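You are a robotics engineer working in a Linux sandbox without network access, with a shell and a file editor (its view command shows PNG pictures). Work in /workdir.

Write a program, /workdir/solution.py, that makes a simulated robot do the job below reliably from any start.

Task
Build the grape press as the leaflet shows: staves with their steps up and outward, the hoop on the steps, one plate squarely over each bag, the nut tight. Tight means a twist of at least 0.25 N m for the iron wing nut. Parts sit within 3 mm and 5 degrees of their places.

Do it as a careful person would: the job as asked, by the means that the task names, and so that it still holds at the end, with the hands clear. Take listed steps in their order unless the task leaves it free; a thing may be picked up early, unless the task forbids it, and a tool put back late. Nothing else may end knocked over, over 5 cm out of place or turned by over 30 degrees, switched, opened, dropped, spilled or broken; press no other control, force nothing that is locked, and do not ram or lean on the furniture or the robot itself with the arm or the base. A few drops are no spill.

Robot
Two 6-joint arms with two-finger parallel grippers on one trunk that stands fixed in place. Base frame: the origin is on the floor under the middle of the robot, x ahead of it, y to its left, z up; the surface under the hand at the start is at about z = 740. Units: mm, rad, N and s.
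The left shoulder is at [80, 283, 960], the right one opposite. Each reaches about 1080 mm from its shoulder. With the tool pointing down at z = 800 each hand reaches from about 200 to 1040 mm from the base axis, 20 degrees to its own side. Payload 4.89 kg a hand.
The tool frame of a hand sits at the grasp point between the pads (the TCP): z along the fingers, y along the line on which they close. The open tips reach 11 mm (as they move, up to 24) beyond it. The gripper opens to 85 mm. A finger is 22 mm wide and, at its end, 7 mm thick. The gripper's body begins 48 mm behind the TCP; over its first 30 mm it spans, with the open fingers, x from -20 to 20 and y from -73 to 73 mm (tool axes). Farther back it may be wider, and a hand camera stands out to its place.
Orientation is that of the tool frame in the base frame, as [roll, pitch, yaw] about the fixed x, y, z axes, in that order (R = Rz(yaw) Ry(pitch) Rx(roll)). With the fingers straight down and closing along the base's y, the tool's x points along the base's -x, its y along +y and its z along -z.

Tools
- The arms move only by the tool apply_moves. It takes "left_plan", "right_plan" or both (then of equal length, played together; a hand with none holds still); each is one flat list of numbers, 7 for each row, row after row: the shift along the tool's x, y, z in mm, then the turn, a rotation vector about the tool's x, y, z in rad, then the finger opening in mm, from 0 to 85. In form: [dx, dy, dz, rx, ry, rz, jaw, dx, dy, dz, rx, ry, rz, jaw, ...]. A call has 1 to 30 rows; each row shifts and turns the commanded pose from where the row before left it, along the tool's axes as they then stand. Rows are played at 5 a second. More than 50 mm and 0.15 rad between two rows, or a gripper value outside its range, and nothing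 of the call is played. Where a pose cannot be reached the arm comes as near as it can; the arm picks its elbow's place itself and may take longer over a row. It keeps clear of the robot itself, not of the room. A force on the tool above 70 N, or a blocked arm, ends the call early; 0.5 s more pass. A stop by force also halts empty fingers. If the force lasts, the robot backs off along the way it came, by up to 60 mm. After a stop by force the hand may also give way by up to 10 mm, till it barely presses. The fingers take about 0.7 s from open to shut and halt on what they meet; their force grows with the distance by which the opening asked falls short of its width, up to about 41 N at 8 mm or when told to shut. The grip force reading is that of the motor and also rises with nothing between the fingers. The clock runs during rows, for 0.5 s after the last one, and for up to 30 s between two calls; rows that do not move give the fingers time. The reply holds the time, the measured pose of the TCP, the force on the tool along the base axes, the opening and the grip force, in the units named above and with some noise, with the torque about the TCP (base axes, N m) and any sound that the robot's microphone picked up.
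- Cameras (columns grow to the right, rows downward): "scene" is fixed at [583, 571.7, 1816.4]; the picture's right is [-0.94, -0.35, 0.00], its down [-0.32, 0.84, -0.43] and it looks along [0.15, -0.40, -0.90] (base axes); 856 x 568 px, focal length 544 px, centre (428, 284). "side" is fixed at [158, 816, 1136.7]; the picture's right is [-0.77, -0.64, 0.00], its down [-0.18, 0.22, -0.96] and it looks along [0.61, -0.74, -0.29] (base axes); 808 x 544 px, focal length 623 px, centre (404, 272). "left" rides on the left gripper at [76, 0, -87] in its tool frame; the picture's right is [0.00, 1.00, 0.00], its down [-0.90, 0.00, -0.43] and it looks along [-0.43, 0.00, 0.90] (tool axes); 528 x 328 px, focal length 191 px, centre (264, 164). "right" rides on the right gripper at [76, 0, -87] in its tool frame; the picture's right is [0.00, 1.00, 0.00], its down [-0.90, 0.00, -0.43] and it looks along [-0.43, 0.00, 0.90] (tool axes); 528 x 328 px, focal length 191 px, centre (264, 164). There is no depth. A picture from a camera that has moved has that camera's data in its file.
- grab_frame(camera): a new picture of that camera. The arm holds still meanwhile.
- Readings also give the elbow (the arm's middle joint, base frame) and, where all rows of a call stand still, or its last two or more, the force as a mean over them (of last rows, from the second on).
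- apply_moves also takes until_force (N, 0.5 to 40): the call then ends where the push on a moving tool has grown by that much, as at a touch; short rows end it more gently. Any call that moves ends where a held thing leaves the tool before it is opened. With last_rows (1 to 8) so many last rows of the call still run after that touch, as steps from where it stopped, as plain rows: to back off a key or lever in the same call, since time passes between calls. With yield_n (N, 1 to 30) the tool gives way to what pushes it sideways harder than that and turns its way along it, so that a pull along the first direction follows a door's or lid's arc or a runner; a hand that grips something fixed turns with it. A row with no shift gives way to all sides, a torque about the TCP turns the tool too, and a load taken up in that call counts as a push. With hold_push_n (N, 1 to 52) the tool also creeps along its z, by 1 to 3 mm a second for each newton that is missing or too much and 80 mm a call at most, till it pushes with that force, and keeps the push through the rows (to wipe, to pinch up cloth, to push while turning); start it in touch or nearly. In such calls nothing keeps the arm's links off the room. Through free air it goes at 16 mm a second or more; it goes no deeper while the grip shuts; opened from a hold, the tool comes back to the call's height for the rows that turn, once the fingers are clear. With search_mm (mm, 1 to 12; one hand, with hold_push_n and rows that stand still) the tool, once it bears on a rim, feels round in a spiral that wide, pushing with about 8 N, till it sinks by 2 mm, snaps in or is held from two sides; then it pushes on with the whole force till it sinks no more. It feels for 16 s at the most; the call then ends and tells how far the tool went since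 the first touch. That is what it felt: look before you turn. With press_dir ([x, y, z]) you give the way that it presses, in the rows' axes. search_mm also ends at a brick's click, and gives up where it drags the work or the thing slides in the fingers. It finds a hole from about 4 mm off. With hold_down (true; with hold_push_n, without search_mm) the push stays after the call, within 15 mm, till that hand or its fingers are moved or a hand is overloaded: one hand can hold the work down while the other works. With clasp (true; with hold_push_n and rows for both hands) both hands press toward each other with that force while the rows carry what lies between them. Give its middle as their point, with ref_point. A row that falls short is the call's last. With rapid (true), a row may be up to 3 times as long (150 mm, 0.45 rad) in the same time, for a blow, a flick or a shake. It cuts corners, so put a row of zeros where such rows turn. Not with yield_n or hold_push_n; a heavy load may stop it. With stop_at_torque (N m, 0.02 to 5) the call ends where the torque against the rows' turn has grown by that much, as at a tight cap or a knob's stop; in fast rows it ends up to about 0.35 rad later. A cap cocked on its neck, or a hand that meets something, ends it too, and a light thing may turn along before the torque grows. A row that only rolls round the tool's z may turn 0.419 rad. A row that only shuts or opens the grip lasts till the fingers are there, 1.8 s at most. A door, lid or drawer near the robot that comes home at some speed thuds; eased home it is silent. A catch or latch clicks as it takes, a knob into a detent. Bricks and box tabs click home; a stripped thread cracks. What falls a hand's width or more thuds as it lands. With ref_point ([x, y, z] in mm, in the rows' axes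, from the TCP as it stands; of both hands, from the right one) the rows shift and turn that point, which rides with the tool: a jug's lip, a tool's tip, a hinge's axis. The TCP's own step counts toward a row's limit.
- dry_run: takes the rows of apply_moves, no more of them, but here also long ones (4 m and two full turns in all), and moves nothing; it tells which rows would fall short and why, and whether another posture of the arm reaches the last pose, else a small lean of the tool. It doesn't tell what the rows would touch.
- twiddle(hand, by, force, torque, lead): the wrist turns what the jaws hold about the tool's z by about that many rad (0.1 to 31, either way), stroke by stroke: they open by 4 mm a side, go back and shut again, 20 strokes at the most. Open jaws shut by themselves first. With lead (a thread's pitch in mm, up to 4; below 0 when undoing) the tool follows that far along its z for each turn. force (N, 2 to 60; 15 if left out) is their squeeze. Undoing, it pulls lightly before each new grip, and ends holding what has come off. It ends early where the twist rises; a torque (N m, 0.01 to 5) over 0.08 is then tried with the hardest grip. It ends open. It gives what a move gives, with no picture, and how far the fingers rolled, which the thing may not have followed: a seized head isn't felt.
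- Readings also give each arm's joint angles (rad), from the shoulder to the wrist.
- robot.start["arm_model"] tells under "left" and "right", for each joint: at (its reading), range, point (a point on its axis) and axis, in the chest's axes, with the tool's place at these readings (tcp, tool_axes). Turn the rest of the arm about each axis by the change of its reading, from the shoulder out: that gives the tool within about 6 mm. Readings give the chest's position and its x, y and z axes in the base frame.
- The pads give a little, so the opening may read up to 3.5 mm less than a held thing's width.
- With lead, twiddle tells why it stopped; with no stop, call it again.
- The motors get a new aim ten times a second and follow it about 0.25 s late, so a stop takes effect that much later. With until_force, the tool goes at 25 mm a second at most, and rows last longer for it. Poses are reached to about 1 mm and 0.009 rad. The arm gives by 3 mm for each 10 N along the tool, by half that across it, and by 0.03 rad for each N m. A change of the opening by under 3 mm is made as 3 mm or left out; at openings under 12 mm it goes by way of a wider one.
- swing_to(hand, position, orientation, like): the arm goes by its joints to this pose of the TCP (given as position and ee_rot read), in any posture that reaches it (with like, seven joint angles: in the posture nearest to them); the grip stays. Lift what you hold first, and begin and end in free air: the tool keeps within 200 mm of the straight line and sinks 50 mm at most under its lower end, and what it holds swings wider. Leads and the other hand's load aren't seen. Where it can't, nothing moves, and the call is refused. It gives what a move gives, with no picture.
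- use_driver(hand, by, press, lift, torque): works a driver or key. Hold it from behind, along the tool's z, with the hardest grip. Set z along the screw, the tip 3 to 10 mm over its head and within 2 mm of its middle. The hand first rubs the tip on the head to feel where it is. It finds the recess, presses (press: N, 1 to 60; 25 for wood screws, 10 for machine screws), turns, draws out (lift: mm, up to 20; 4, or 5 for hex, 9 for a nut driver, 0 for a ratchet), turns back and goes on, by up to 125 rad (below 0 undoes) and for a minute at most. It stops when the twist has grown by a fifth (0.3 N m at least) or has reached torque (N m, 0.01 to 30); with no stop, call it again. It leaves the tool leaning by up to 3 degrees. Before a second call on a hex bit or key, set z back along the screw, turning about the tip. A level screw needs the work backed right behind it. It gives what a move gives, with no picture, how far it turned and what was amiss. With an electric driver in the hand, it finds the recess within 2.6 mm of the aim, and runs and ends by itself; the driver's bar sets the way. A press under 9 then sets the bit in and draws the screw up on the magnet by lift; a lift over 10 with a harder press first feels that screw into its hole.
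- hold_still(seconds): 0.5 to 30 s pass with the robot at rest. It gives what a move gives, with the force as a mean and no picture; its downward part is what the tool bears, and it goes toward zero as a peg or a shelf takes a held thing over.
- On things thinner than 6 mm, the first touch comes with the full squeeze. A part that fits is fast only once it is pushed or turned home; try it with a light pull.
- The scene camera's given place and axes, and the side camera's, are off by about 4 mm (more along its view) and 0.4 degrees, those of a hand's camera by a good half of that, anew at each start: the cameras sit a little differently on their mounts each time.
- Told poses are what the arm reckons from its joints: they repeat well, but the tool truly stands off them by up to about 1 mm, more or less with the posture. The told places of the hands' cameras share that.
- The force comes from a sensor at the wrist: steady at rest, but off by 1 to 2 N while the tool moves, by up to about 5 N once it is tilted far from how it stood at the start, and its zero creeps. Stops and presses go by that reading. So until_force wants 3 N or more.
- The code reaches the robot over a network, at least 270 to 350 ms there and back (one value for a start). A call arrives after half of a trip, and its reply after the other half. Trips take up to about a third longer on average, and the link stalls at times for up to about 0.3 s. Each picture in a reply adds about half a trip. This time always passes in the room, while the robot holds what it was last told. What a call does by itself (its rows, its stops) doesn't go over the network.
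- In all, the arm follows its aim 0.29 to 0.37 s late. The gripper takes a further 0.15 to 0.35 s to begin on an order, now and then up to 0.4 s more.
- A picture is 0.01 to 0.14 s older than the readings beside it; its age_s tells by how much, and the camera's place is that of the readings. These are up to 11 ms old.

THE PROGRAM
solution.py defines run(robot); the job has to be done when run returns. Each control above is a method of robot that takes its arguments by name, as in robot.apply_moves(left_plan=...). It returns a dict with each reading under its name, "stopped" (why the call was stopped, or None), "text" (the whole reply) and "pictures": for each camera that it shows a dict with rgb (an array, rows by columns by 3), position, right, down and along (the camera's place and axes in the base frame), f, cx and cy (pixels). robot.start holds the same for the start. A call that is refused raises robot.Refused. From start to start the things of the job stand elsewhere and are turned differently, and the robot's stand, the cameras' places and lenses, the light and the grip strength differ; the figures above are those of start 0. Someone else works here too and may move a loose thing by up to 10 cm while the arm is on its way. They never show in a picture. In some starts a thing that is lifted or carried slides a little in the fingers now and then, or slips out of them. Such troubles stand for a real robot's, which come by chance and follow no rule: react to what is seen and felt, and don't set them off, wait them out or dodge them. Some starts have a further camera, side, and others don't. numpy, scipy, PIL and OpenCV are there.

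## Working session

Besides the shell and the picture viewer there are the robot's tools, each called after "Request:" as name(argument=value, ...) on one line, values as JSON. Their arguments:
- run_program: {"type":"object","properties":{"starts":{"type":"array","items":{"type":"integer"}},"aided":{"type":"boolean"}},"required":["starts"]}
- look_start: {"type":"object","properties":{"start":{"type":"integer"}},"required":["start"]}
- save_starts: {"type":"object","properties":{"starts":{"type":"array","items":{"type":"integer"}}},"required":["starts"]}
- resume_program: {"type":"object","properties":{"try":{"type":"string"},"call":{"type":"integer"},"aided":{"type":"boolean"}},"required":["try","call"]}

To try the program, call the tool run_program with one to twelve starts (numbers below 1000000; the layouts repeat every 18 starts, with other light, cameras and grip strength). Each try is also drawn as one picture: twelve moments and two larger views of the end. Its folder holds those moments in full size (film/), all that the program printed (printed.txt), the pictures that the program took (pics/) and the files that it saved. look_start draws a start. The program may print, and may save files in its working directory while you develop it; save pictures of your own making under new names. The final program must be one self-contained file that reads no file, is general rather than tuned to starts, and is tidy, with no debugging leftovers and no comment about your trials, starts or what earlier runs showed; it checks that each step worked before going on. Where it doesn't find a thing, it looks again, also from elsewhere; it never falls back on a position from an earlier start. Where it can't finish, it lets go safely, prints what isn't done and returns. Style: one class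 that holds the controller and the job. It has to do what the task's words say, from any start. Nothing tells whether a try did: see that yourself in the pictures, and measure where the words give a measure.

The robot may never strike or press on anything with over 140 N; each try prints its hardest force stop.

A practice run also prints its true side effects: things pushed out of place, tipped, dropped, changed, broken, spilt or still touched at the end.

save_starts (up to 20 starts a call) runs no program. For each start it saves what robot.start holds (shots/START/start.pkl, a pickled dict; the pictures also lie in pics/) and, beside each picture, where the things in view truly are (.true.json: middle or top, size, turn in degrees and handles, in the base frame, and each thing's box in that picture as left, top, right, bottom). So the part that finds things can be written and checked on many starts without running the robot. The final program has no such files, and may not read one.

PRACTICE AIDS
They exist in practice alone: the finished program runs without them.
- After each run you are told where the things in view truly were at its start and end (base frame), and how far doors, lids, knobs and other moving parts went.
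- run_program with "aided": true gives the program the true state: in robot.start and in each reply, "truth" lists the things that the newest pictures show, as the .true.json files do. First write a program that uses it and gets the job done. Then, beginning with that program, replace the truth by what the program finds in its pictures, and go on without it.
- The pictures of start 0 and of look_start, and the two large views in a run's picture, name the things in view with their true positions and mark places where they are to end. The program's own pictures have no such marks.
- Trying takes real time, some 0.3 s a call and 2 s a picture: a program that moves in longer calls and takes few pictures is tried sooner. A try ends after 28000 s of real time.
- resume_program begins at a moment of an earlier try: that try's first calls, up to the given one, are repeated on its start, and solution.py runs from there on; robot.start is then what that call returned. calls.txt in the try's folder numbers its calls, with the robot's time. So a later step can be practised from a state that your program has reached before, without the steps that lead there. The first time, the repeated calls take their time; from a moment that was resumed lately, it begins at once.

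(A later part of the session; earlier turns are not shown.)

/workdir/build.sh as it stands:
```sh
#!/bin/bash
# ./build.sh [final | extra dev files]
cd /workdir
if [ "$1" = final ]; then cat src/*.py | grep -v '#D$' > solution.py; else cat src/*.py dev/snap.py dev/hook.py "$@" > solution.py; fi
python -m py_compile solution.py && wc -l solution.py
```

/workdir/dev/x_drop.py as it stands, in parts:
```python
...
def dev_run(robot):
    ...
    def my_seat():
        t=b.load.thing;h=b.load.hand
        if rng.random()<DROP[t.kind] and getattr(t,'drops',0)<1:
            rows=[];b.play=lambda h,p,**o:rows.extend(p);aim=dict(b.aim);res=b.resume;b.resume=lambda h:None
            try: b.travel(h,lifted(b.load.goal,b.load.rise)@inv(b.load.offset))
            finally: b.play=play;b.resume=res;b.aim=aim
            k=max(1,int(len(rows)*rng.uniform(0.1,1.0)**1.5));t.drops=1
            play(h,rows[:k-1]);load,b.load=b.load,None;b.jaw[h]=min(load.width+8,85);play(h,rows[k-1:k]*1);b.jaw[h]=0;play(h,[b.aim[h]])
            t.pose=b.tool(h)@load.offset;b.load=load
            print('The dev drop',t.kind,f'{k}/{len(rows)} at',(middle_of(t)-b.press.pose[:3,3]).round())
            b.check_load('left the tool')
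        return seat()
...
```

```bash
cd /workdir; cat src/e_job.py | head -430
```

```text
# ---------------------------------------------------------------- the job

# Where a hand looks from: ahead of the press, to its own side, over the table, and its yaw.
SURVEY_POSES = ((-60, 430, 370, 0), (-10, 190, 370, 0), (-60, 0, 235, 1.0), (-60, 0, 235, -1.7),
                (-60, 0, 235, -2.95), (-60, 0, 150, -0.3))
SWEEP_POSES = ((-100, 400, 270), (60, 430, 300), (60, 200, 300), (-100, 180, 270))


class PressBuilder:
    """Drives the two arms and builds the press; a step that fails raises RuntimeError."""

    def __init__(self, robot):
        self.robot, self.reading = robot, dict(robot.start)
        self.troubles = (RuntimeError, ValueError, robot.Refused)
        self.chance = np.random.default_rng(0)
        self.arm_error, self.camera_error = dict.fromkeys(HANDS, np.eye(4)), {}
        self.aim = {hand: self.tool(hand) for hand in HANDS}
        self.jaw = dict.fromkeys(HANDS, 85)
        self.mount = {hand: inv(self.tool(hand)) @ make_view(robot.start["pictures"][hand]).told
                      for hand in HANDS}
        self.things, self.places, self.press, self.table = [], [], None, None
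        # The move whose hand is at a part; the same move while the hand holds that part.
        self.move, self.load = None, None
        # Whether the staves in the press may have been knocked since they were last seen.
        self.shaken = False

    # ------------------------------------------------------------ what is known

    def others(self, *left_out):
        return [thing for thing in self.things if all(thing is not other for other in left_out)]

    def known(self, *left_out):
        return [thing for thing in self.others(*left_out) if not thing.lost]

    def with_staves(self, rack):
        return [rack] + [thing for thing in self.things if thing.rack is rack]

    def missing(self, kind):
        return PARTS[kind].count - sum(thing.kind == kind for thing in self.things)

    def bounds(self):
        """The corners of the area in which things are searched for."""
        middle = self.press.pose[:2, 3]
        return middle - (230, 640), middle + (520, 640)

    def beyond_table(self, points):
        """How far the points lie outside the part of the table that things stood on."""
        return (points[..., :2] @ self.table[:, :2].T + self.table[:, 2]).max(axis=-1)

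    def open_places(self, *kinds):
        return [place for place in self.places if place.kind in kinds
                and all(thing.place is not place for thing in self.things)]

    def note_place(self, thing, tolerance):
        """Tells whether a part sits in an open place, and notes it."""
        for place in self.open_places(thing.kind):
            for goal in place.goals:
                if sits_at(thing, goal, tolerance):
                    thing.place = place
                    if thing.kind == "stave":
                        thing.pose = goal
                    return True
        return False

    # ------------------------------------------------------------ moving

    def tool(self, hand):
        turn = Rotation.from_euler("xyz", self.reading[hand + "_ee_rot"])
        return self.arm_error[hand] @ frame(self.reading[hand + "_position"], turn.as_rotvec())

    def play(self, hand, poses, **options):
        """Moves through the poses, a row each; tells why it stopped early, if it did."""
        for first in range(0, len(poses), 30):
            rows, aim = [], self.aim[hand]
            for pose in poses[first:first + 30]:
                step, aim = inv(aim) @ pose, pose
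                rows += [*step[:3, 3], *turn_of(step), self.jaw[hand]]
            plan = {hand + "_plan": [float(value) for value in rows]}
            self.reading.update(self.robot.apply_moves(**plan, **options))
            self.aim[hand], stopped = aim, self.reading["stopped"]
            if stopped:
                self.resume(hand)
            if self.load:
                self.check_load(stopped)
            if stopped:
                return stopped
        return None

    def check_load(self, stopped):
        load, thing = self.load, self.load.thing
        thing.pose = self.tool(load.hand) @ load.offset
        width = self.reading[load.hand + "_gripper_width"]
        if width < 1 or "left the tool" in (stopped or ""):
            self.load = None
            thing.pose = lifted(thing.pose, -max(hover(thing, relief(self.others(thing))), 0))
            raise RuntimeError(f"the {thing.kind} slipped out of the fingers")
        if abs(width - load.held_width) > 2.5:
            load.held_width = width
            raise RuntimeError(f"the {thing.kind} shifted in the fingers")

    def resume(self, hand):
        """Brings the tracked aim, which rows only shift, in line with where the hand rests."""
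        off = inv(self.aim[hand]) @ self.tool(hand)
        shift, turn = off[:3, 3], turn_of(off)
        self.aim[hand] = self.aim[hand] @ frame(shift * (1 if norm(shift) > 1.2 else 0.5),
                                                turn * (1 if norm(turn) > 0.014 else 0.2))

    def line(self, hand, goal, speed=20.0, **options):
        """Moves straight to the goal, by at most speed mm a row."""
        start = self.aim[hand]
        distance, angle = gap(start, goal)
        count = int(max(distance / speed, angle / 0.1) * 1.4) + 1
        shares = np.arange(1, count + 1) / count
        shares -= 0.06 * np.sin(2 * PI * shares)
        return self.play(hand, [blend(start, goal, share) for share in shares] + [goal], **options)

    def set_jaw(self, hand, opening):
        self.jaw[hand] = opening
        self.play(hand, [self.aim[hand]])
        return self.reading[hand + "_gripper_width"]

    def travel(self, hand, goal):
        """Goes to the goal on a clear way, with what the hand holds."""
        load = self.load if self.load and self.load.hand == hand else None
        cloud = gripper(load.width if load else self.jaw[hand]).cloud
        if load:
            sunk = inv(goal) @ lifted(goal, -PARTS[load.thing.kind].sag) @ load.offset
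            held = thinned(load.thing.shape.cloud, 4)
            cloud = np.vstack([cloud, apply(load.offset, held[::2]), apply(sunk, held)])

        def risk(tools):
            """A load is carried low and well inside the table, so that a fall does no harm."""
            if not load:
                return np.zeros(1)
            middles = (tools @ load.offset)[:, :3] @ (*load.thing.shape.middle, 1)
            return ((1 + 3 * ramp(self.beyond_table(middles), -60, 20))
                    * ramp(middles[:, 2] - TABLE, 40, 240))

        layers = relief(self.others(load.thing) if load else self.things)
        legs = route(hand, self.aim[hand], goal, layers, cloud, risk)
        if legs is None:
            raise RuntimeError("there is no clear way for the arm")
        for leg in legs:
            poses = paced(hand, leg, 36 if load else 45)
            stopped = self.play(hand, poses + poses[-1:] * (leg is legs[-1]))
            if stopped:
                raise RuntimeError(f"the arm was stopped: {stopped}")
        self.resume(hand)

    def park(self, hand):
        rest = pointing_down((430, 480 * SIDE[hand], TABLE + 370))
        if gap(self.aim[hand], rest)[0] > 5:
            self.travel(hand, rest)

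    def reach(self, hand, goal):
        """Takes the other hand out of the way, and this one to the goal."""
        self.park(OTHER[hand])
        self.travel(hand, goal)

    # ------------------------------------------------------------ looking

    def view_of(self, camera, picture):
        """A picture with its camera's true place, and with the robot masked out."""
        view = make_view(picture)
        view.camera = camera
        for hand in HANDS:
            solids = gripper(int(np.clip(self.reading[hand + "_gripper_width"], 0, 85))).solids
            tool = self.tool(hand)
            if hand == camera:
                view.tool, view.told = tool, tool @ self.mount[hand]
                view.pose = view.told @ self.camera_error.get(hand, np.eye(4))
                mask_out(view, view.free, [apply(tool, solid) for solid in solids[:12]],
                         2 if hand in self.camera_error else 5)
            else:
                balls = postures(hand, joints_for(hand, [tool])[0])[1][0]
                mask_out(view, view.free, [apply(tool, solid) for solid in solids]
                         + [ball + 68 * BALL for ball in balls], 3)
        return view

    def look(self, camera):
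        return self.view_of(camera, self.robot.grab_frame(camera=camera)["pictures"][camera])

    def look_from(self, hand, pose):
        self.reach(hand, pose)
        return self.look(hand)

    def look_over(self):
        """A view of the table from above, with both arms out of the way."""
        for hand in HANDS:
            self.park(hand)
        return self.look("scene")

    def sweep(self, turn):
        """Views of the whole table by both hands, which are turned by that angle."""
        layers, middle, views = relief(self.things), self.press.pose[:3, 3], []
        for hand in HANDS:
            side, self.jaw[hand] = SIDE[hand], 85
            poses = np.array([pointing_down(middle + (ahead, aside * side, height), turn * side)
                              for ahead, aside, height in SWEEP_POSES])
            clear = tool_room(hand, poses, layers, gripper(85).cloud) >= 20
            views += [self.look_from(hand, pose) for pose in poses[clear]]
        return views + [self.look_over()]

    def look_round(self, spot, turn):
        """Views of a spot from up to four sides, by the hand that sees it best."""
        layers, plans = relief(self.things), []
        around = spot + 30 * BALL[BALL[:, 2] > -0.3]
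        choices = box((-0.3, -0.1, 0.1, 0.35), (150, 210), (0, -0.5, 0.5))
        for hand in HANDS:
            merit, poses = 0.1 * (SIDE[hand] * spot[1] > 0), []
            for side in circle(4) + turn:
                tools = np.array([pointing_down(spot, side + off) @ frame(turn=(0, lean, 0))
                                  @ frame((36, 0, -away)) for lean, away, off in choices])
                merits = 0.5 - choices[:, 0] / 2 - choices[:, 1] / 600 - np.abs(choices[:, 2]) / 5
                fine = np.flatnonzero((tool_room(hand, tools, layers, gripper(85).cloud) >= 32)
                                      & (tools[:, 2, 3] > spot[2] + 120))
                for index in fine:
                    eye = (tools[index] @ self.mount[hand])[:3, 3]
                    merits[index] += in_sight(eye, around, self.things).mean()
                if len(fine):
                    merit += merits[fine].max()
                    poses.append(tools[fine[merits[fine].argmax()]])
            poses.sort(key=lambda pose: joints_for(hand, [pose])[0][0, 5])
            plans.append((merit, hand, poses))
        _, hand, poses = max(plans, key=lambda plan: plan[0])
        self.jaw[hand] = 85
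        return [self.look_from(hand, pose) for pose in poses]

    # ------------------------------------------------------------ finding things

    def find_press(self, views):
        """The rough pose of the press; where the views don't show it, the hands look afresh."""
        for ahead in (550, 750, None):
            score, pose = search(views, model("rim"), [57], (400, -400), (1100, 400), [0])[0]
            if score > 0.3:
                return pose
            if ahead:
                views = [self.look_from(hand, pointing_down((ahead, 150 * SIDE[hand], TABLE + 370)))
                         for hand in HANDS] + [self.look_over()]
        raise RuntimeError("no press is to be seen")

    def measure_press(self, hand):
        """Fits the press, and the place of a hand's camera, to views from all round it."""
        side, fixed = SIDE[hand], self.things[:2]
        for nearer in (0, 25, -25):
            middle = self.press.pose[:3, 3]
            poses = [pointing_down(middle + (ahead - nearer, aside * side, height), yaw * side)
                     for ahead, aside, height, yaw in SURVEY_POSES]
            views = [self.look_from(hand, pose) for pose in poses]
            _, pose = search(views, model("rim"), [57], middle[:2] - 150, middle[:2] + 150, [0])[0]
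            for thing in fixed:
                thing.pose = pose
            error = calibrate(views, fixed)
            print("calibrated", hand, round(rate(views, fixed, []), 2), self.press.pose[:2, 3], yaw_of(self.press.pose), error[:3, 3])  #D
            if rate(views, fixed, []) > 0.4:
                self.camera_error[hand] = error
                return views
        raise RuntimeError("the press is not to be made out")

    def find(self, kind, views):
        """Adds the missing things of a kind that the views show."""
        part, found = PARTS[kind], []
        play = (8, 8, 0, 0, 0, 0.15 * (len(part.yaws) > 1))
        rest = [unexplained(view, self.things) for view in views]
        for score, pose in search(rest, model(kind), part.cuts, *self.bounds(), part.yaws,
                                  part.count + 2):
            hand = "left" if pose[1, 3] > self.press.pose[1, 3] else "right"
            near = [view for view in views if view.camera == hand]
            groups = [[make_thing(kind, pose)]]
            if kind == "rack" and score > 0.5:
                groups = [full_rack(pose @ yawed(turn)) for turn in (0, PI)]
            found += [(score + fit_pose(near, group, self.things, play).share, group)
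                      for group in groups]
        print("find", kind, *[round(m, 2) for m, _ in sorted(found, key=lambda item: -item[0])])  #D
        for merit, group in sorted(found, key=lambda item: -item[0]):
            if merit > part.merit and self.missing(kind) and all(
                    gap(group[0].pose, thing.pose)[0] > 30 for thing in self.things):
                self.things += group

    def survey(self):
        """Finds the press, calibrates both hand cameras on it, and finds all other things."""
        views = [self.view_of(*item) for item in self.robot.start["pictures"].items()]
        pose = self.find_press(views)
        self.press, clutter = make_thing("press", pose), make_thing("clutter", pose)
        self.things = [self.press, make_thing("spindle", pose), clutter]
        views = [view for view in views if view.camera not in HANDS] + self.measure_press("left")
        by_left = self.press.pose
        right_views = self.measure_press("right")
        # Both arms must agree on where the press is.
        self.arm_error["right"] = error = frame((by_left - self.press.pose)[:3, 3])
        self.aim["right"] = error @ self.aim["right"]
        for item in right_views + self.things[:2]:
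            item.pose = error @ item.pose
        views += right_views + [self.look_over()]
        for turn in (0.5, -0.5, None):
            self.things = self.others(clutter)
            for kind in PARTS:
                if self.missing(kind) > 0:
                    self.find(kind, views)
            if turn is None or not any(self.missing(kind) > 0 for kind in PARTS):
                break
            self.things.append(clutter)
            views = self.sweep(turn)
        for kind in ("rack", *ORDER):
            if self.missing(kind) > 0:
                raise RuntimeError(f"a {kind} is nowhere to be seen")
        feet = np.vstack([apply(thing.pose, thing.shape.cloud)[:, :2] for thing in self.things])
        self.table = ConvexHull(feet).equations
        self.places = [make_place(kind, [self.press.pose @ goal for goal in goals])
                       for kind in ORDER for goals in places(kind)]

    def confirm(self, view, thing):
        """Corrects a resting thing's pose from a close view; tells whether it is there."""
        group = self.with_staves(thing.rack) if thing.rack else [thing]
        views, play = [view], (3, 3, 0, 0, 0, 0.06 * (thing.kind != "block"))
        if tilt_of(thing.pose) > 0.01:
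            views, play = thing.views + views, (2, 2, 2, 0.04, 0.04, 0.04)
        before = [member.pose for member in group]
        tries = [(np.eye(4), play, FINE, 0.03), (np.eye(4), play, WIDE, 0)]
        tries += [(frame(3.5 * yawed(angle)[:3, 0]), play, FINE, 0) for angle in circle(4)]
        best_fit(views, group, self.known(*group), tries)
        print("confirm", thing.kind, round(rate([view], [thing], self.known(thing)), 2), np.round(gap(before[0], group[0].pose), 3))  #D
        if rate([view], [thing], self.known(thing)) > 0.45:
            return True
        for member, pose in zip(group, before):
            member.pose = pose
        return False

    def identify(self, thing, views, guesses):
        """Fits the thing from each guess of (score, pose); keeps the best and tells its share."""
        def doubt():
            return 0.3 * (hover(thing, layers) > 6) + 0.2 * overlaps(thing, others)

        def tries(pose, bonus, faces):
            """From the pose as it is, and laid flat on the table or on a rack beneath it."""
            back, points = inv(thing.pose), apply(pose, thing.shape.cloud)
            flats = lying_poses(thing, pose)[:faces] if points[:, 2].min() < TABLE + 35 else []
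            rises = {0, RACK_TOP * (layers[0][map_cells(points)].max() > TABLE + 10)}
            return [(pose @ back, play, NEAR, bonus)] + [
                (lifted(flat, rise) @ back, (4, 4, 0, 0, 0, 0.1), WIDE, bonus + 0.05)
                for flat in flats for rise in rises]

        others, play = self.known(thing), (4, 4, 4, 0.1, 0.1, 0.1)
        layers = relief(others)
        best_fit(views, [thing], others, doubt=doubt,
                 tries=[item for score, pose in guesses for item in tries(pose, score / 3, 1)])
        for f in sorted(best_fit.last, key=lambda f: -f.merit)[:3]: print("   guess", np.round([f.share, f.merit], 2), apply(f.poses[0], thing.shape.middle).round(1), f.poses[0][:3, 2], f.poses[0][:3, 0])  #D
        middle, again = thing.pose @ frame(thing.shape.middle), [(np.eye(4), play, FINE, 0.01)]
        lengthwise = np.eye(3)[np.ptp(thing.shape.cloud, axis=0).argmax()]
        for flip, roll in itertools.product((np.zeros(3), *PI * np.eye(3)), (0, PI / 2)):
            turned = about(middle, turn=flip) @ about(middle, turn=roll * lengthwise)
            again += tries(turned @ thing.pose, 0, 3)
            again += [(turned @ about(middle, turn=(0, 0, spin)), play, NEAR, 0)
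                      for spin in (-0.7, 0.7)]
        fit = best_fit(views, [thing], others, again, doubt=doubt)
        print("   flips", " ".join(f"{m * 100:.0f}" for m in sorted([f.merit for f in fit.fits])[::-1][:10]))  #D
        if thing.kind in ("bag", "hoop") and thing.pose[2, 2] < 0:
            # These two are the same either way up.
            thing.pose = thing.pose @ about(frame(thing.shape.middle * (0, 0, 1)), turn=(PI, 0, 0))
        if tilt_of(thing.pose) < 0.05:
            level = frame(middle_of(thing)) @ yawed(yaw_of(thing.pose)) @ frame(-thing.shape.middle)
            thing.pose = grounded(thing.shape, level) if level[2, 3] < TABLE + 3 else level
        return fit.share

    def follow_rack(self, rack, views):
        """Finds a rack again, with the staves in it, where it may have been moved."""
        group, part, play = self.with_staves(rack), PARTS["rack"], (8, 8, 0, 0, 0, 0.15)
        rest = [unexplained(view, self.known(*group)) for view in views]
        middle = rack.pose[:2, 3]
        found = search(rest, rack.shape, part.cuts, middle - 280, middle + 280, part.yaws, 2)
        tries = [(pose @ yawed(turn) @ inv(rack.pose), play, WIDE, 0)
                 for _, pose in found for turn in (0, PI)]
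        best_fit(views, group, self.known(*group), tries + [(np.eye(4), play, FINE, 0.03)])

    def locate(self, thing):
        """Finds a thing again, however it lies: round where it was, and all over the table."""
        def ground(points):
            return np.where(self.beyond_table(points) < 150, layers[0][map_cells(points)], 0)

        expected, last_seen = thing.pose, middle_of(thing)
        for attempt, turn in enumerate(np.arange(4) * 0.6 + self.chance.uniform(-0.4, 0.4)):
            layers, thing.pose = relief(self.known()), expected
            if attempt % 2:
                views, (low, high) = self.sweep(turn - 1), self.bounds()
                self.identify(thing, views, hunt(views, thing.shape, self.known(), (*low, TABLE),
                                                 (*high, TABLE + 130), 4.0, ground))
            spot = middle_of(thing)
            spot[2] = min(layers[2][map_cells(spot)] + 10, TABLE + 130)
            views = self.look_round(spot, turn)
            if thing.rack:
                self.follow_rack(thing.rack, views)
                expected, spot, thing.rack = thing.pose, middle_of(thing), None
                layers = relief(self.known())
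            hints = [thing.pose] + [goal for place in self.open_places(thing.kind)
                                    for goal in place.goals[:2] if gap(goal, thing.pose)[0] < 60]
            low, high = (*(spot[:2] - 180), TABLE), (*(spot[:2] + 180), TABLE + 220)
            guesses = hunt(views, thing.shape, self.known(), low, high, 2.5, ground)
            share = self.identify(thing, views, guesses + [(0.5, pose) for pose in hints])
            print("locate", thing.kind, round(share, 2), middle_of(thing), thing.pose[:3, 2], thing.pose[:3, 0], "spot", spot, "hover", round(hover(thing, layers), 1))  #D
            if share > 0.5:
                if norm((middle_of(thing) - spot)[:2]) < 110:
                    thing.views, thing.lost, thing.astray = views, False, True
                    thing.certain = share > 0.65 and norm(middle_of(thing) - last_seen) < 2
                    self.note_place(thing, 2.2)
                    return
                expected = thing.pose
        thing.pose = expected
        raise RuntimeError(f"the {thing.kind} is nowhere to be seen")

    def review(self):
        """Looks whether the staves in the press still stand as they should."""
        staves = [thing for thing in self.things if thing.kind == "stave" and thing.place]
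        views = staves and self.look_round(self.press.pose[:3, 3] + (0, 0, 100), PI / 4)
        firm, slack = (0.5, 0.5, 0.3, 0.005, 0.01, 0.01), (2, 2, 2, 0.05, 0.05, 0.05)
        for stave in staves:
            goal = stave.pose
            tries = [(np.eye(4), firm, FINE, 0.08)]
            tries += [(about(goal, (0, 0, 3), (aside, out, 0)), slack, NEAR, 0)
                      for aside in (-0.1, 0, 0.1) for out in (-0.12, 0, 0.1, 0.2, 0.35)]
            fit = best_fit(views, [stave], self.known(stave), tries, goal)
            print("review", round(fit.share, 2), np.round([fit.fits[0].share, fit.fits[0].merit, fit.merit], 2), np.round(gap(goal, stave.pose), 3))  #D
            if fit.share > 0.35 and sits_at(stave, goal, 3.0):
                stave.pose = goal
            else:
                stave.place, stave.lost = None, True
        self.shaken = False

    # ------------------------------------------------------------ planning moves
```

```bash
cd /workdir; cat src/e_job.py | tail -n +431
```

```text
    def free_spots(self, thing, layers):
        """Spots on the table with room for the thing, those near it and the robot first."""
        middle, outline = self.press.pose[:3, 3], thing.shape.cloud - thing.shape.middle
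        size = max(norm(outline[:, :2], axis=1).max(), 30)
        spots = middle + box(range(-200, 301, 20), range(-560, 561, 20), [0])
        disc = lathe([(radius, 32) for radius in np.linspace(0, size, 6)], circle(16))
        inside = self.beyond_table(spots) < -size - 25
        spots = spots[inside & (room(layers, spots[:, None] + disc) >= 32)]
        far = sum(weight * norm(spots - point, axis=1)
                  for weight, point in ((1, middle), (1, (450, 0, TABLE)), (2, middle_of(thing))))
        chosen = []
        for spot in spots[np.argsort(far)]:
            if all(norm(spot - other) > 70 for other in chosen):
                chosen.append(spot)
        return chosen[:12] + [apply(thing.home, thing.shape.middle * (1, 1, 0))]

    def relay(self, thing, families, layers):
        """A move to a spot on the table from which the thing's place is easier to reach, or None.

        The thing is set upright, or let go at a tilt from which it drops upright. Where no
        grip turns it that far, it is laid so that the next grip can, or else let go anyhow.
        """
        def onward(attitudes, spot, rest):
            if attitudes is upright:
                move = transfer(takings(grips(thing.kind), thing, rest, layers), thing, rest,
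                                self.open_places(thing.kind)[0].releases, layers)
                return move.cost if move else 50
            if attitudes is lying:
                move = transfer(takings(all_grips(thing.kind), thing, rest, layers), thing, rest,
                                rests(thing, spot, upright, layers), layers)
                return move.cost if move else np.inf
            return 2 * tilt_of(rest) + self.chance.uniform(0, 2)

        upright = [np.eye(4)]
        lying = [frame(turn=turn_of(pose)) for pose in lying_poses(thing, thing.pose)]
        tilted = [frame(turn=tilt * yawed(axis)[:3, 0])
                  for tilt in (0.45, 0.75, 1.0, 1.3) for axis in circle(4)]
        settling = [attitude for attitude in tilted if settles(thing.shape, attitude)]
        best, least, spots = None, np.inf, self.free_spots(thing, layers)
        for attitudes in (upright, settling, lying, tilted):
            for count, spot in enumerate(spots):
                if least < 50 and count >= 3:
                    break
                for rest in rests(thing, spot, attitudes, layers):
                    move = transfer(families, thing, thing.pose, [rest], layers)
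                    if move and move.cost < least:
                        move.cost += onward(attitudes, spot, rest)
                        if move.cost < least:
                            best, least = move, move.cost
            if best:
                break
        return best

    def direct(self, things, place):
        """The cheapest move that takes one of the first few things into the place, or None."""
        moves = []
        for thing in things:
            if len(moves) < 3 and tilt_of(thing.pose) < 0.35:
                layers = relief(self.others(thing))
                move = transfer(takings(grips(thing.kind), thing, thing.pose, layers), thing,
                                thing.pose, place.releases, layers)
                if move:
                    move.final = True
                    moves.append(move)
        return min(moves, key=lambda move: move.cost, default=None)

    def choose(self, place):
        """The part to move next towards filling a place, and its move if there is one.

        Parts that lie in the press before their turn come off first.
        """
        later, middle = ORDER[ORDER.index(place.kind) + 1:], self.press.pose[:3, 3]
        early = [thing for thing in self.things
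                 if thing.kind in later and thing.pose[2, 3] > TABLE + FLOOR
                 and norm((middle_of(thing) - middle)[:2]) < 110]
        loose = [thing for thing in self.things if thing.kind == place.kind and not thing.place]
        loose.sort(key=lambda thing: (not thing.astray, gap(thing.pose, place.goals[0])[0]))
        if early:
            loose = [max(early, key=lambda thing: middle_of(thing)[2])]
            loose[0].place = None
        for batch in [[thing] for thing in loose if thing.astray] or [loose]:
            move = None if early else self.direct(batch, place)
            if move:
                return move.thing, move
            for thing in batch:
                layers = relief(self.others(thing))
                families = takings(all_grips(thing.kind), thing, thing.pose, layers)
                move = families and self.relay(thing, families, layers)
                if move:
                    return thing, move
        return loose[0], None

    # ------------------------------------------------------------ picking and placing

    def hoist(self):
        """Lifts the load straight up till it hangs free."""
        hand, thing = self.load.hand, self.load.thing
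        rise = headroom(thing, thing.pose, relief(self.others(thing)))
        self.line(hand, lifted(self.aim[hand], LIFT), 10)
        if rise > LIFT + 2:
            self.line(hand, lifted(self.aim[hand], rise - LIFT))

    def pick(self, move):
        hand, thing, back = move.hand, move.thing, frame((0, 0, -BACK_OFF))
        self.jaw[hand] = min(move.opening + SPARE, 85)
        view = self.look_from(hand, thing.pose @ move.grip @ back)
        certain, thing.certain = thing.certain, False
        if not (self.confirm(view, thing) or certain):
            raise RuntimeError(f"the {thing.kind} is not where it was")
        tool = thing.pose @ move.grip
        self.line(hand, tool @ back @ frame((0, 0, 8)))
        self.move = move
        thing.balked.append(tool)
        if self.line(hand, tool, until_force=8):
            raise RuntimeError(f"the fingers met something on the way to the {thing.kind}")
        move.held_width = self.set_jaw(hand, 0)
        if not max(move.width - 5, 1) < move.held_width < move.width + (3 if move.final else 6):
            raise RuntimeError(f"the fingers did not close on the {thing.kind}")
        # The pads bring the part to the middle between them.
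        move.offset = inv(self.tool(hand)) @ thing.pose
        move.offset[1, 3] = inv(move.grip)[1, 3]
        thing.rack, thing.views, thing.balked, thing.astray = None, [], [], True
        self.load = move
        self.hoist()

    def inspect_load(self, view):
        """Corrects how the held thing sits between the pads; tells whether it was made out."""
        load, thing = self.load, self.load.thing
        thing.pose = taken = view.tool @ load.offset
        pads = view.tool @ frame((0, 0, finger_tip(load.width) - 8))
        firm = (0.3, 0.4, 0.5, 0.0005, 0.007, 0.002)
        tries = [(frame((0, 0, -drop)), firm, FINE, 0.05 * (drop == 0)) for drop in range(0, 18, 3)]
        if thing.kind == "stave":
            # Slid down to its bevelled end, a stave tips towards a pad.
            slack, drops = (0.3, 0.4, 1.5, 0.03, 0.007, 0.002), (0, 4, 8, 11)
            turns = box((-0.09, -0.03, 0.03, 0.09), [0], [0])
        else:
            slack, drops = (3, 0.4, 3, 0.02, 0.08, 0.04), (0, 6)
            turns = box([0], np.arange(-8, 9) * 0.08, [0])
        tries += [(lifted(about(pads, turn=turn), -drop), slack, NEAR, -0.06)
                  for turn in turns for drop in drops]
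        fit = best_fit([view], [thing], self.known(thing), tries, pads)
        d = inv(pads) @ thing.pose @ inv(load.offset) @ inv(view.tool) @ pads  #D
        print("inspect", thing.kind, round(fit.share, 2), d[:3, 3], np.degrees(turn_of(d)), " ".join(f"{q.merit*100:.0f}" for q in fit.fits[:6]), round(max(q.merit for q in fit.fits[6:]), 2))  #D
        if fit.share > 0.35:
            slide = inv(pads) @ thing.pose @ inv(taken) @ pads
            slide[1, 3] = 0
            load.offset = inv(view.tool) @ pads @ slide @ inv(pads) @ taken
        thing.pose = view.tool @ load.offset
        return fit.share > 0.35

    def press_shift(self, view):
        """How far the press is seen to stand from where it is known to be."""
        group = [make_thing(thing.kind, thing.pose) for thing in self.things[:2]]
        fit_pose([view], group, self.things[2:], (0.15, 0.15, 0, 0, 0, 0), reaches=(2.5, 1.5))
        return group[0].pose @ inv(self.press.pose)

    def seat(self):
        """Carries the held part over its place in the press and lowers it into it."""
        load = self.load
        hand, kind = load.hand, load.thing.kind
        short = HOOP_SLIDE if kind == "hoop" else 0
        force, leeway = (13, 8) if kind == "stave" else (8, 5)
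        for _ in range(4):
            over = lifted(load.goal, load.rise) @ inv(load.offset)
            if not joints_for(hand, [over, lifted(over, -load.rise)])[1].all():
                break
            distance, angle = gap(self.aim[hand], over)
            if distance > 4 or angle > 0.05:
                self.travel(hand, over)
            view, before = self.look(hand), load.offset
            if not self.inspect_load(view):
                raise RuntimeError(f"the {kind} has slid in the fingers")
            if gap(before, load.offset)[1] > 0.06:
                continue
            goal = self.press_shift(view) @ load.goal
            tool = goal @ inv(load.offset)
            self.line(hand, lifted(tool, 14 if short else load.rise - 2), 30)
            miss = frame((goal - self.tool(hand) @ load.offset)[:3, 3] * (0.7, 0.7, 0))
            self.play(hand, [miss @ self.aim[hand]])
            self.line(hand, miss @ lifted(tool, 0 if short else -10), until_force=force)
            print("seat height", round((self.tool(hand) - tool)[2, 3], 2), "end", (inv(goal) @ self.tool(hand) @ load.offset)[:3, 3])  #D
            if (self.tool(hand) - tool)[2, 3] < leeway:
                load.thing.pose = lifted(goal, -short)
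                return
            self.line(hand, lifted(tool, load.rise))
            if short:
                break
        raise RuntimeError(f"the {kind} does not go into its place")

    def set_down(self):
        """Carries the held thing over its spot on the table and lowers it till it stands."""
        load = self.load
        tool = load.goal @ inv(load.offset)
        self.travel(load.hand, lifted(tool, load.rise))
        self.line(load.hand, lifted(tool, -10), until_force=5)
        load.thing.pose = load.goal

    def release(self):
        """Opens the hand that is at a thing, and takes it clear."""
        move, self.move, self.load = self.move, None, None
        hand, layers = move.hand, relief(self.others(move.thing))
        self.set_jaw(hand, max(move.opening, self.jaw[hand]))
        ways = [self.aim[hand] @ frame((0, 0, -BACK_OFF)), lifted(self.aim[hand], BACK_OFF),
                self.aim[hand] @ frame((0, 0, -BACK_OFF / 2))]
        margins = tool_room(hand, np.array(ways), layers, gripper(self.jaw[hand]).cloud)
        self.line(hand, ways[np.minimum(margins, 2).argmax()])

    def put_aside(self):
        """Sets the held thing on a free spot of the table; tells whether there is one."""
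        load = self.load
        layers = relief(self.others(load.thing))
        if headroom(load.thing, load.thing.pose, layers, 0) > 5:
            self.hoist()
        self.inspect_load(self.look(load.hand))
        held = Record(hand=load.hand, width=load.width, opening=load.opening,
                      poses=np.array([inv(load.offset)]), costs=np.zeros(1))
        way = self.relay(load.thing, [held], layers)
        if way:
            load.goal, load.rise = way.goal, way.rise + 20
            self.set_down()
        return bool(way)

    def unload(self):
        """Frees the hand after a step went wrong, without letting anything fall."""
        load = self.load
        if load:
            load.setbacks += 1
            if load.setbacks > 3 or not self.put_aside():
                aim = self.aim[load.hand]
                self.line(load.hand, lifted(aim, TABLE - aim[2, 3]), until_force=5)
        self.release()

    def drag(self, thing):
        """Slides a part that no grip takes into the open, with shut fingers on its top."""
        layers, thing.lost, thing.balked = relief(self.others(thing)), True, []
        ways = [(cost + 3 * ramp(self.beyond_table(middle_of(thing) + shift), -40, 40), shift)
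                for cost, shift in ways_out(thing, layers) if thing.astray]
        for _, shift in sorted(ways, key=lambda way: way[0])[:16:2]:
            hand, tool = fingertip_on(thing, shift, layers)
            if hand:
                break
        else:
            raise RuntimeError(f"no grip takes the {thing.kind}")
        print("DRAG", thing.kind, hand, shift, tool[:3, 3], tool[:3, 2])  #D
        self.jaw[hand] = 0
        self.reach(hand, lifted(tool, LIFT))
        self.line(hand, lifted(tool, -6), until_force=5)
        self.line(hand, lifted(self.aim[hand], -1.5))
        self.line(hand, frame(shift) @ self.aim[hand], until_force=14)
        self.line(hand, lifted(self.aim[hand], LIFT))
        thing.pose, self.shaken = frame(shift) @ thing.pose, True

    def carry_out(self, move):
        """Makes a move; the thing counts as lost till it is seen where it was meant to go."""
        thing = move.thing
        print("MOVE", thing.kind, move.hand, thing.pose[:3, 3], move.goal[:3, 3], "w", move.width, "grip", move.grip[:3, 3], move.grip[:3, 2], "cam", move.grip[:3, 0], "cost", round(move.cost, 2), round(move.rise), move.final)  #D
        thing.lost, last_stave = True, len(self.open_places("stave")) == 1
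        self.pick(move)
        if move.final:
            self.seat()
        else:
            self.set_down()
        self.release()
        self.shaken = last_stave or thing.kind == "hoop"
        if self.confirm(self.look(move.hand), thing):
            thing.lost = move.final and not self.note_place(thing, 1.8)

    def advance(self, place):
        """Makes one move towards filling a place."""
        thing, move = self.choose(place)
        if move and (len(thing.balked) < 2 or tilt_of(thing.pose) < 0.1):
            self.carry_out(move)
        else:
            self.drag(thing)

    def assemble(self):
        """Fills the places in their order, and mends what goes wrong on the way."""
        fewest, patience = np.inf, 0
        while True:
            left = self.open_places(*ORDER)
            if len(left) < fewest:
                fewest, patience = len(left), 40
            patience -= 1
            if patience < 0:
                raise RuntimeError("the work makes no headway")
            lost = [thing for thing in self.things if thing.lost]
            try:
                if self.move:
                    self.shaken = True
                    self.unload()
                elif lost:
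                    self.locate(max(lost, key=lambda thing: ORDER.index(thing.kind)))
                elif self.shaken and len(self.open_places("stave", "hoop", "plate")) > 1:
                    self.review()
                elif left:
                    self.advance(left[0])
                else:
                    return
            except self.troubles as trouble:
                print(f"Trying again, as {trouble}.")
                patience -= 1

    # ------------------------------------------------------------ the nut

    def screw(self, hand, angle, step, **options):
        """Turns the hand by the angle, by at most step a row, and follows the thread."""
        parts = np.linspace(0, angle, int(angle / step) + 2)[1:]
        self.play(hand, [self.aim[hand] @ frame((0, 0, PITCH * part / (2 * PI)), (0, 0, part))
                         for part in parts], **options)

    def stroke(self, hand, nut, tool):
        """Grips the nut and turns it by up to half a turn; tells the twist that it reached."""
        def spin():
            return joints_for(hand, [self.aim[hand]])[0][0, 5]

        def twist():
            return self.reading[hand + "_wrist_torque"][2] - at_rest

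        self.line(hand, lifted(tool, 30))
        self.move = Record(hand=hand, thing=nut, opening=42)
        if self.line(hand, tool, until_force=6):
            raise RuntimeError("the fingers met something on the way to the nut")
        at_rest = self.reading[hand + "_wrist_torque"][2]
        if not 27 < self.set_jaw(hand, 0) < 35:
            raise RuntimeError("the fingers did not close on the nut")
        offset, height = inv(self.tool(hand)) @ nut.pose, nut.pose[2, 3] - TABLE
        if height > NUT_LOOSE - 1.5:
            self.line(hand, lifted(tool, -1.5))
        end = max(spin() - PI, -SPIN_LIMIT)
        step, limit = (0.4, 0.3) if height > NUT_TIGHT + 2.5 else (0.11, 0.15)
        self.screw(hand, spin() - end, step, stop_at_torque=limit)
        print("twist", round(twist(), 2), "spin", round(spin(), 2))  #D
        while spin() > end + 0.02 and twist() < TWIST:
            self.screw(hand, min(0.07, spin() - end), 0.04)
            print("twist", round(twist(), 2), "spin", round(spin(), 2))  #D
        turned = self.tool(hand) @ offset
        nut.pose = frame((*nut.pose[:2, 3], turned[2, 3]), (0, 0, yaw_of(turned)))
        return twist()

    def tighten(self, nut):
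        """Turns the nut down the spindle till it is tight on the block."""
        def wound_back():
            tools = [nut.pose @ yawed(turn) @ grip for turn in (0, PI)]
            joints, fine = joints_for(hand, tools)
            return tools[np.where(fine, joints[:, 5], -PI).argmax()]

        grip = pointing_down((0, 0, 7 + finger_tip(32)), PI / 2)
        over = pointing_down(self.press.pose[:3, 3] + (0, 0, NUT_LOOSE + 80))
        hand = max(HANDS, key=lambda hand: joints_for(hand, [over])[0][0, 2])
        nut.pose = frame((*self.press.pose[:2, 3], nut.pose[2, 3]), (0, 0, yaw_of(nut.pose)))
        twist = 0.0
        for _ in range(26):
            self.jaw[hand] = 42
            view = self.look_from(hand, lifted(wound_back(), 38))
            tries = [(about(nut.pose, turn=(0, 0, turn)), (0, 0, 2, 0, 0, 0.2), NEAR, 0)
                     for turn in circle(20)[:10]]
            best_fit([view], [nut], self.others(nut), tries, nut.pose)
            print("nut", round(rate([view], [nut], self.others(nut)), 2), round(nut.pose[2, 3] - TABLE, 2), round(np.degrees(yaw_of(nut.pose))))  #D
            if twist >= TWIST and nut.pose[2, 3] < TABLE + NUT_TIGHT + 2:
                return
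            try:
                if gap(self.aim[hand], wound_back())[1] > 0.3:
                    self.travel(hand, lifted(wound_back(), 38))
                twist = self.stroke(hand, nut, wound_back())
            except self.troubles as trouble:
                print(f"Trying again, as {trouble}.")
            if self.move:
                self.release()
        raise RuntimeError("the nut is not tight")

    # ------------------------------------------------------------ the whole job

    def withdraw(self):
        """Puts down what a hand still holds, and takes both hands clear."""
        for _ in range(5):
            with suppress(*self.troubles):
                if self.move:
                    self.unload()
        for hand in HANDS:
            with suppress(*self.troubles):
                self.park(hand)

    def build(self):
        try:
            self.survey()
            self.assemble()
            self.tighten(next(thing for thing in self.things if thing.kind == "nut"))
            print("The press is built and the nut is tight.")
        except self.troubles as trouble:
            left = Counter(place.kind for place in self.open_places(*ORDER))
            print(f"Stopped, as {trouble}. Not done:",
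                  *(f"placing {count} x {kind}," for kind, count in left.items()),
                  "tightening the nut." if self.places else "the whole job.")
        finally:
            self.withdraw()


def run(robot):
    PressBuilder(robot).build()
```

```bash
cd /workdir; ./build.sh; cat dev/hook.py; cat dev/t_plan.py | head -40; (time python dev/t_plan.py 007_start0) 2>&1 | tail -30; nproc
```

```text
2026 solution.py

# ---- dev hook
import pickle as _pk, time as _time, traceback as _tb
np.set_printoptions(precision=2,suppress=True,linewidth=200)
class _Spy:
    def __init__(s,r):
        s.r=r;s.start=r.start;s.Refused=r.Refused;s.n=0;s.log=[];s.owner=None;s.t0=_time.time()
        s.keep('start',{},r.start)
    def keep(s,name,kw,o):
        d={k:v for k,v in o.items() if k!='pictures'}
        d['pictures']={c:{k:v for k,v in p.items() if k!='rgb'} for c,p in o.get('pictures',{}).items()}
        s.log.append((name,kw,d))
    def __getattr__(s,name):
        f=getattr(s.r,name)
        def g(**kw):
            s.n+=1
            try: o=f(**kw)
            except s.Refused as e:
                print(f'#{s.n} REFUSED {name} {e}');s.log.append((name,kw,str(e)));raise
            s.keep(name,kw,o)
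            if name!='grab_frame' and name!='dry_run':
                h='left' if 'left_plan' in kw or kw.get('hand')=='left' else 'right'
                n=len(kw.get(h+'_plan',[]))//7;opt={k:v for k,v in kw.items() if 'plan' not in k}
                extra=[l for l in o['text'].splitlines() if (l.split(':')[0] not in s.start or l.startswith('sound')) and 'joints allow' not in l]
                print(f"#{s.n} t{o['t']:.0f} {h[0]} n{n}",np.array(o[h+'_position']).round(1),'F',o[h+'_force'],'w',o[h+'_gripper_width'],o[h+'_grasp_force'],opt or '',o['stopped'] or '',' | '.join(extra)[:260])
            else: print(f'#{s.n} {name}',kw.get('camera',''))
            return o
        return g
_choose=PressBuilder.choose
def _snap_choose(self,place):
    n=self.robot.n;open(f'state_{n:04d}.pkl','wb').write(snapshot(self));print('==== STEP',place.kind,'after call',n)
    return _choose(self,place)
PressBuilder.choose=_snap_choose
_look=PressBuilder.look
def _snap_look(self,camera):
    if self.table is not None: open(f'look_{self.robot.n+1:04d}.pkl','wb').write(snapshot(self))
    return _look(self,camera)
PressBuilder.look=_snap_look
_locate=PressBuilder.locate
def _say_locate(self,thing):
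    print('==== LOCATE',thing.kind,'after call',self.robot.n);return _locate(self,thing)
PressBuilder.locate=_say_locate
_run=run
def run(robot):
    spy=_Spy(robot)
    try: (globals().get('dev_run') or _run)(spy)
    except Exception: _tb.print_exc(file=__import__('sys').stdout)
    finally:
        _pk.dump(spy.log,open('log.pkl','wb'))
        print('real time',round(_time.time()-spy.t0),'cpu',round(_time.process_time()))
        print(' '*2500)
exec(open('/workdir/dev/base.py').read())
for run in sys.argv[1:]:
    t0=time.time();b=world(run);print(run,len(b.things),f'{time.time()-t0:.0f}s');rises={}
    for place in b.places:
        t0=time.time()
        for _ in range(3):
            m=b.choose(place)[1];g=m.grip;t=m.thing;L=relief(b.others(t));up=headroom(t,t.pose,L)
            rises.setdefault(t.kind,set()).add((round(up),round(m.rise)))
            off=inv(g);cloud=np.vstack([gripper(m.width).cloud,apply(inv(m.goal@g)@lifted(m.goal@g,-PARTS[t.kind].sag)@off,thinned(t.shape.cloud,4))])
            legs=route(m.hand,lifted(t.pose@g,up),lifted(m.goal@g,m.rise),L,cloud,lambda t:np.zeros(1))
            if m.cost>4.5 or _ or not m.final or not legs or t.kind=='hoop': print('  ',t.kind,m.hand,t.pose[:2,3].round(),m.goal[:2,3].round(),'w',m.width,g[:3,3].round(),g[:3,2],f'{m.cost:.2f} {time.time()-t0:.1f}s','' if m.final else 'RELAY','NO ROUTE' if not legs else len(legs))
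            t.pose=m.goal;t.rack=None;t.astray=True
            if m.final: t.place=place;break
    print('  ',rises)
    hoop=[t for t in b.things if t.kind=='hoop'][0]
    for t in b.things:
        if t.kind in('plate','block','nut'): t.place=None;t.pose=t.home
    st=[t for t in b.things if t.kind=='stave'][0];st.place=None
    t0=time.time();m=b.choose(b.open_places(*ORDER)[0])[1];print('   off:',m.thing.kind,m.hand,m.width,m.goal[:3,3],m.cost,f'{time.time()-t0:.1f}s')
007_start0 25 1s
   hoop left [768. 419.] [750.  -1.] w 27 [ -0. -92.  29.] [ 0.  0. -1.] 1.32 0.3s  2
   {'bag': {(32, 32)}, 'stave': {(35, 33), (71, 33)}, 'hoop': {(47, 51)}, 'plate': {(32, 111)}, 'block': {(32, 71)}, 'nut': {(32, 33)}}
   off: hoop left 27 [767.87 419.33 740.  ] 2.3827015527324114 1.2s

real	0m9.966s
user	0m10.208s
sys	0m0.384s
2
```

```bash
cd /workdir; ./build.sh final; python dev/lint.py; ./build.sh
```

```text
1935 solution.py
undefined set()
unused {'_', 'run', '__init__'}
unread fields set()
2026 solution.py
```

```bash
cd /workdir; sed -i 's/^DROP=.*/DROP=dict(bag=0.3,stave=0.3,hoop=0.3,plate=0.3,block=0.4,nut=0.6)/; s/rng.uniform(0.1,1.0)\*\*1.5/rng.uniform(0.02,0.45 if t.kind in ("stave","hoop") else 0.8)/' dev/x_drop.py; grep -n "uniform\|^DROP" dev/x_drop.py; ./build.sh dev/x_drop.py
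```

```text
12:            k=max(1,int(len(rows)*rng.uniform(0.02,0.45 if t.kind in ("stave","hoop") else 0.8)));t.drops=1
35:DROP=dict(bag=0.3,stave=0.3,hoop=0.3,plate=0.3,block=0.4,nut=0.6)
2061 solution.py
```

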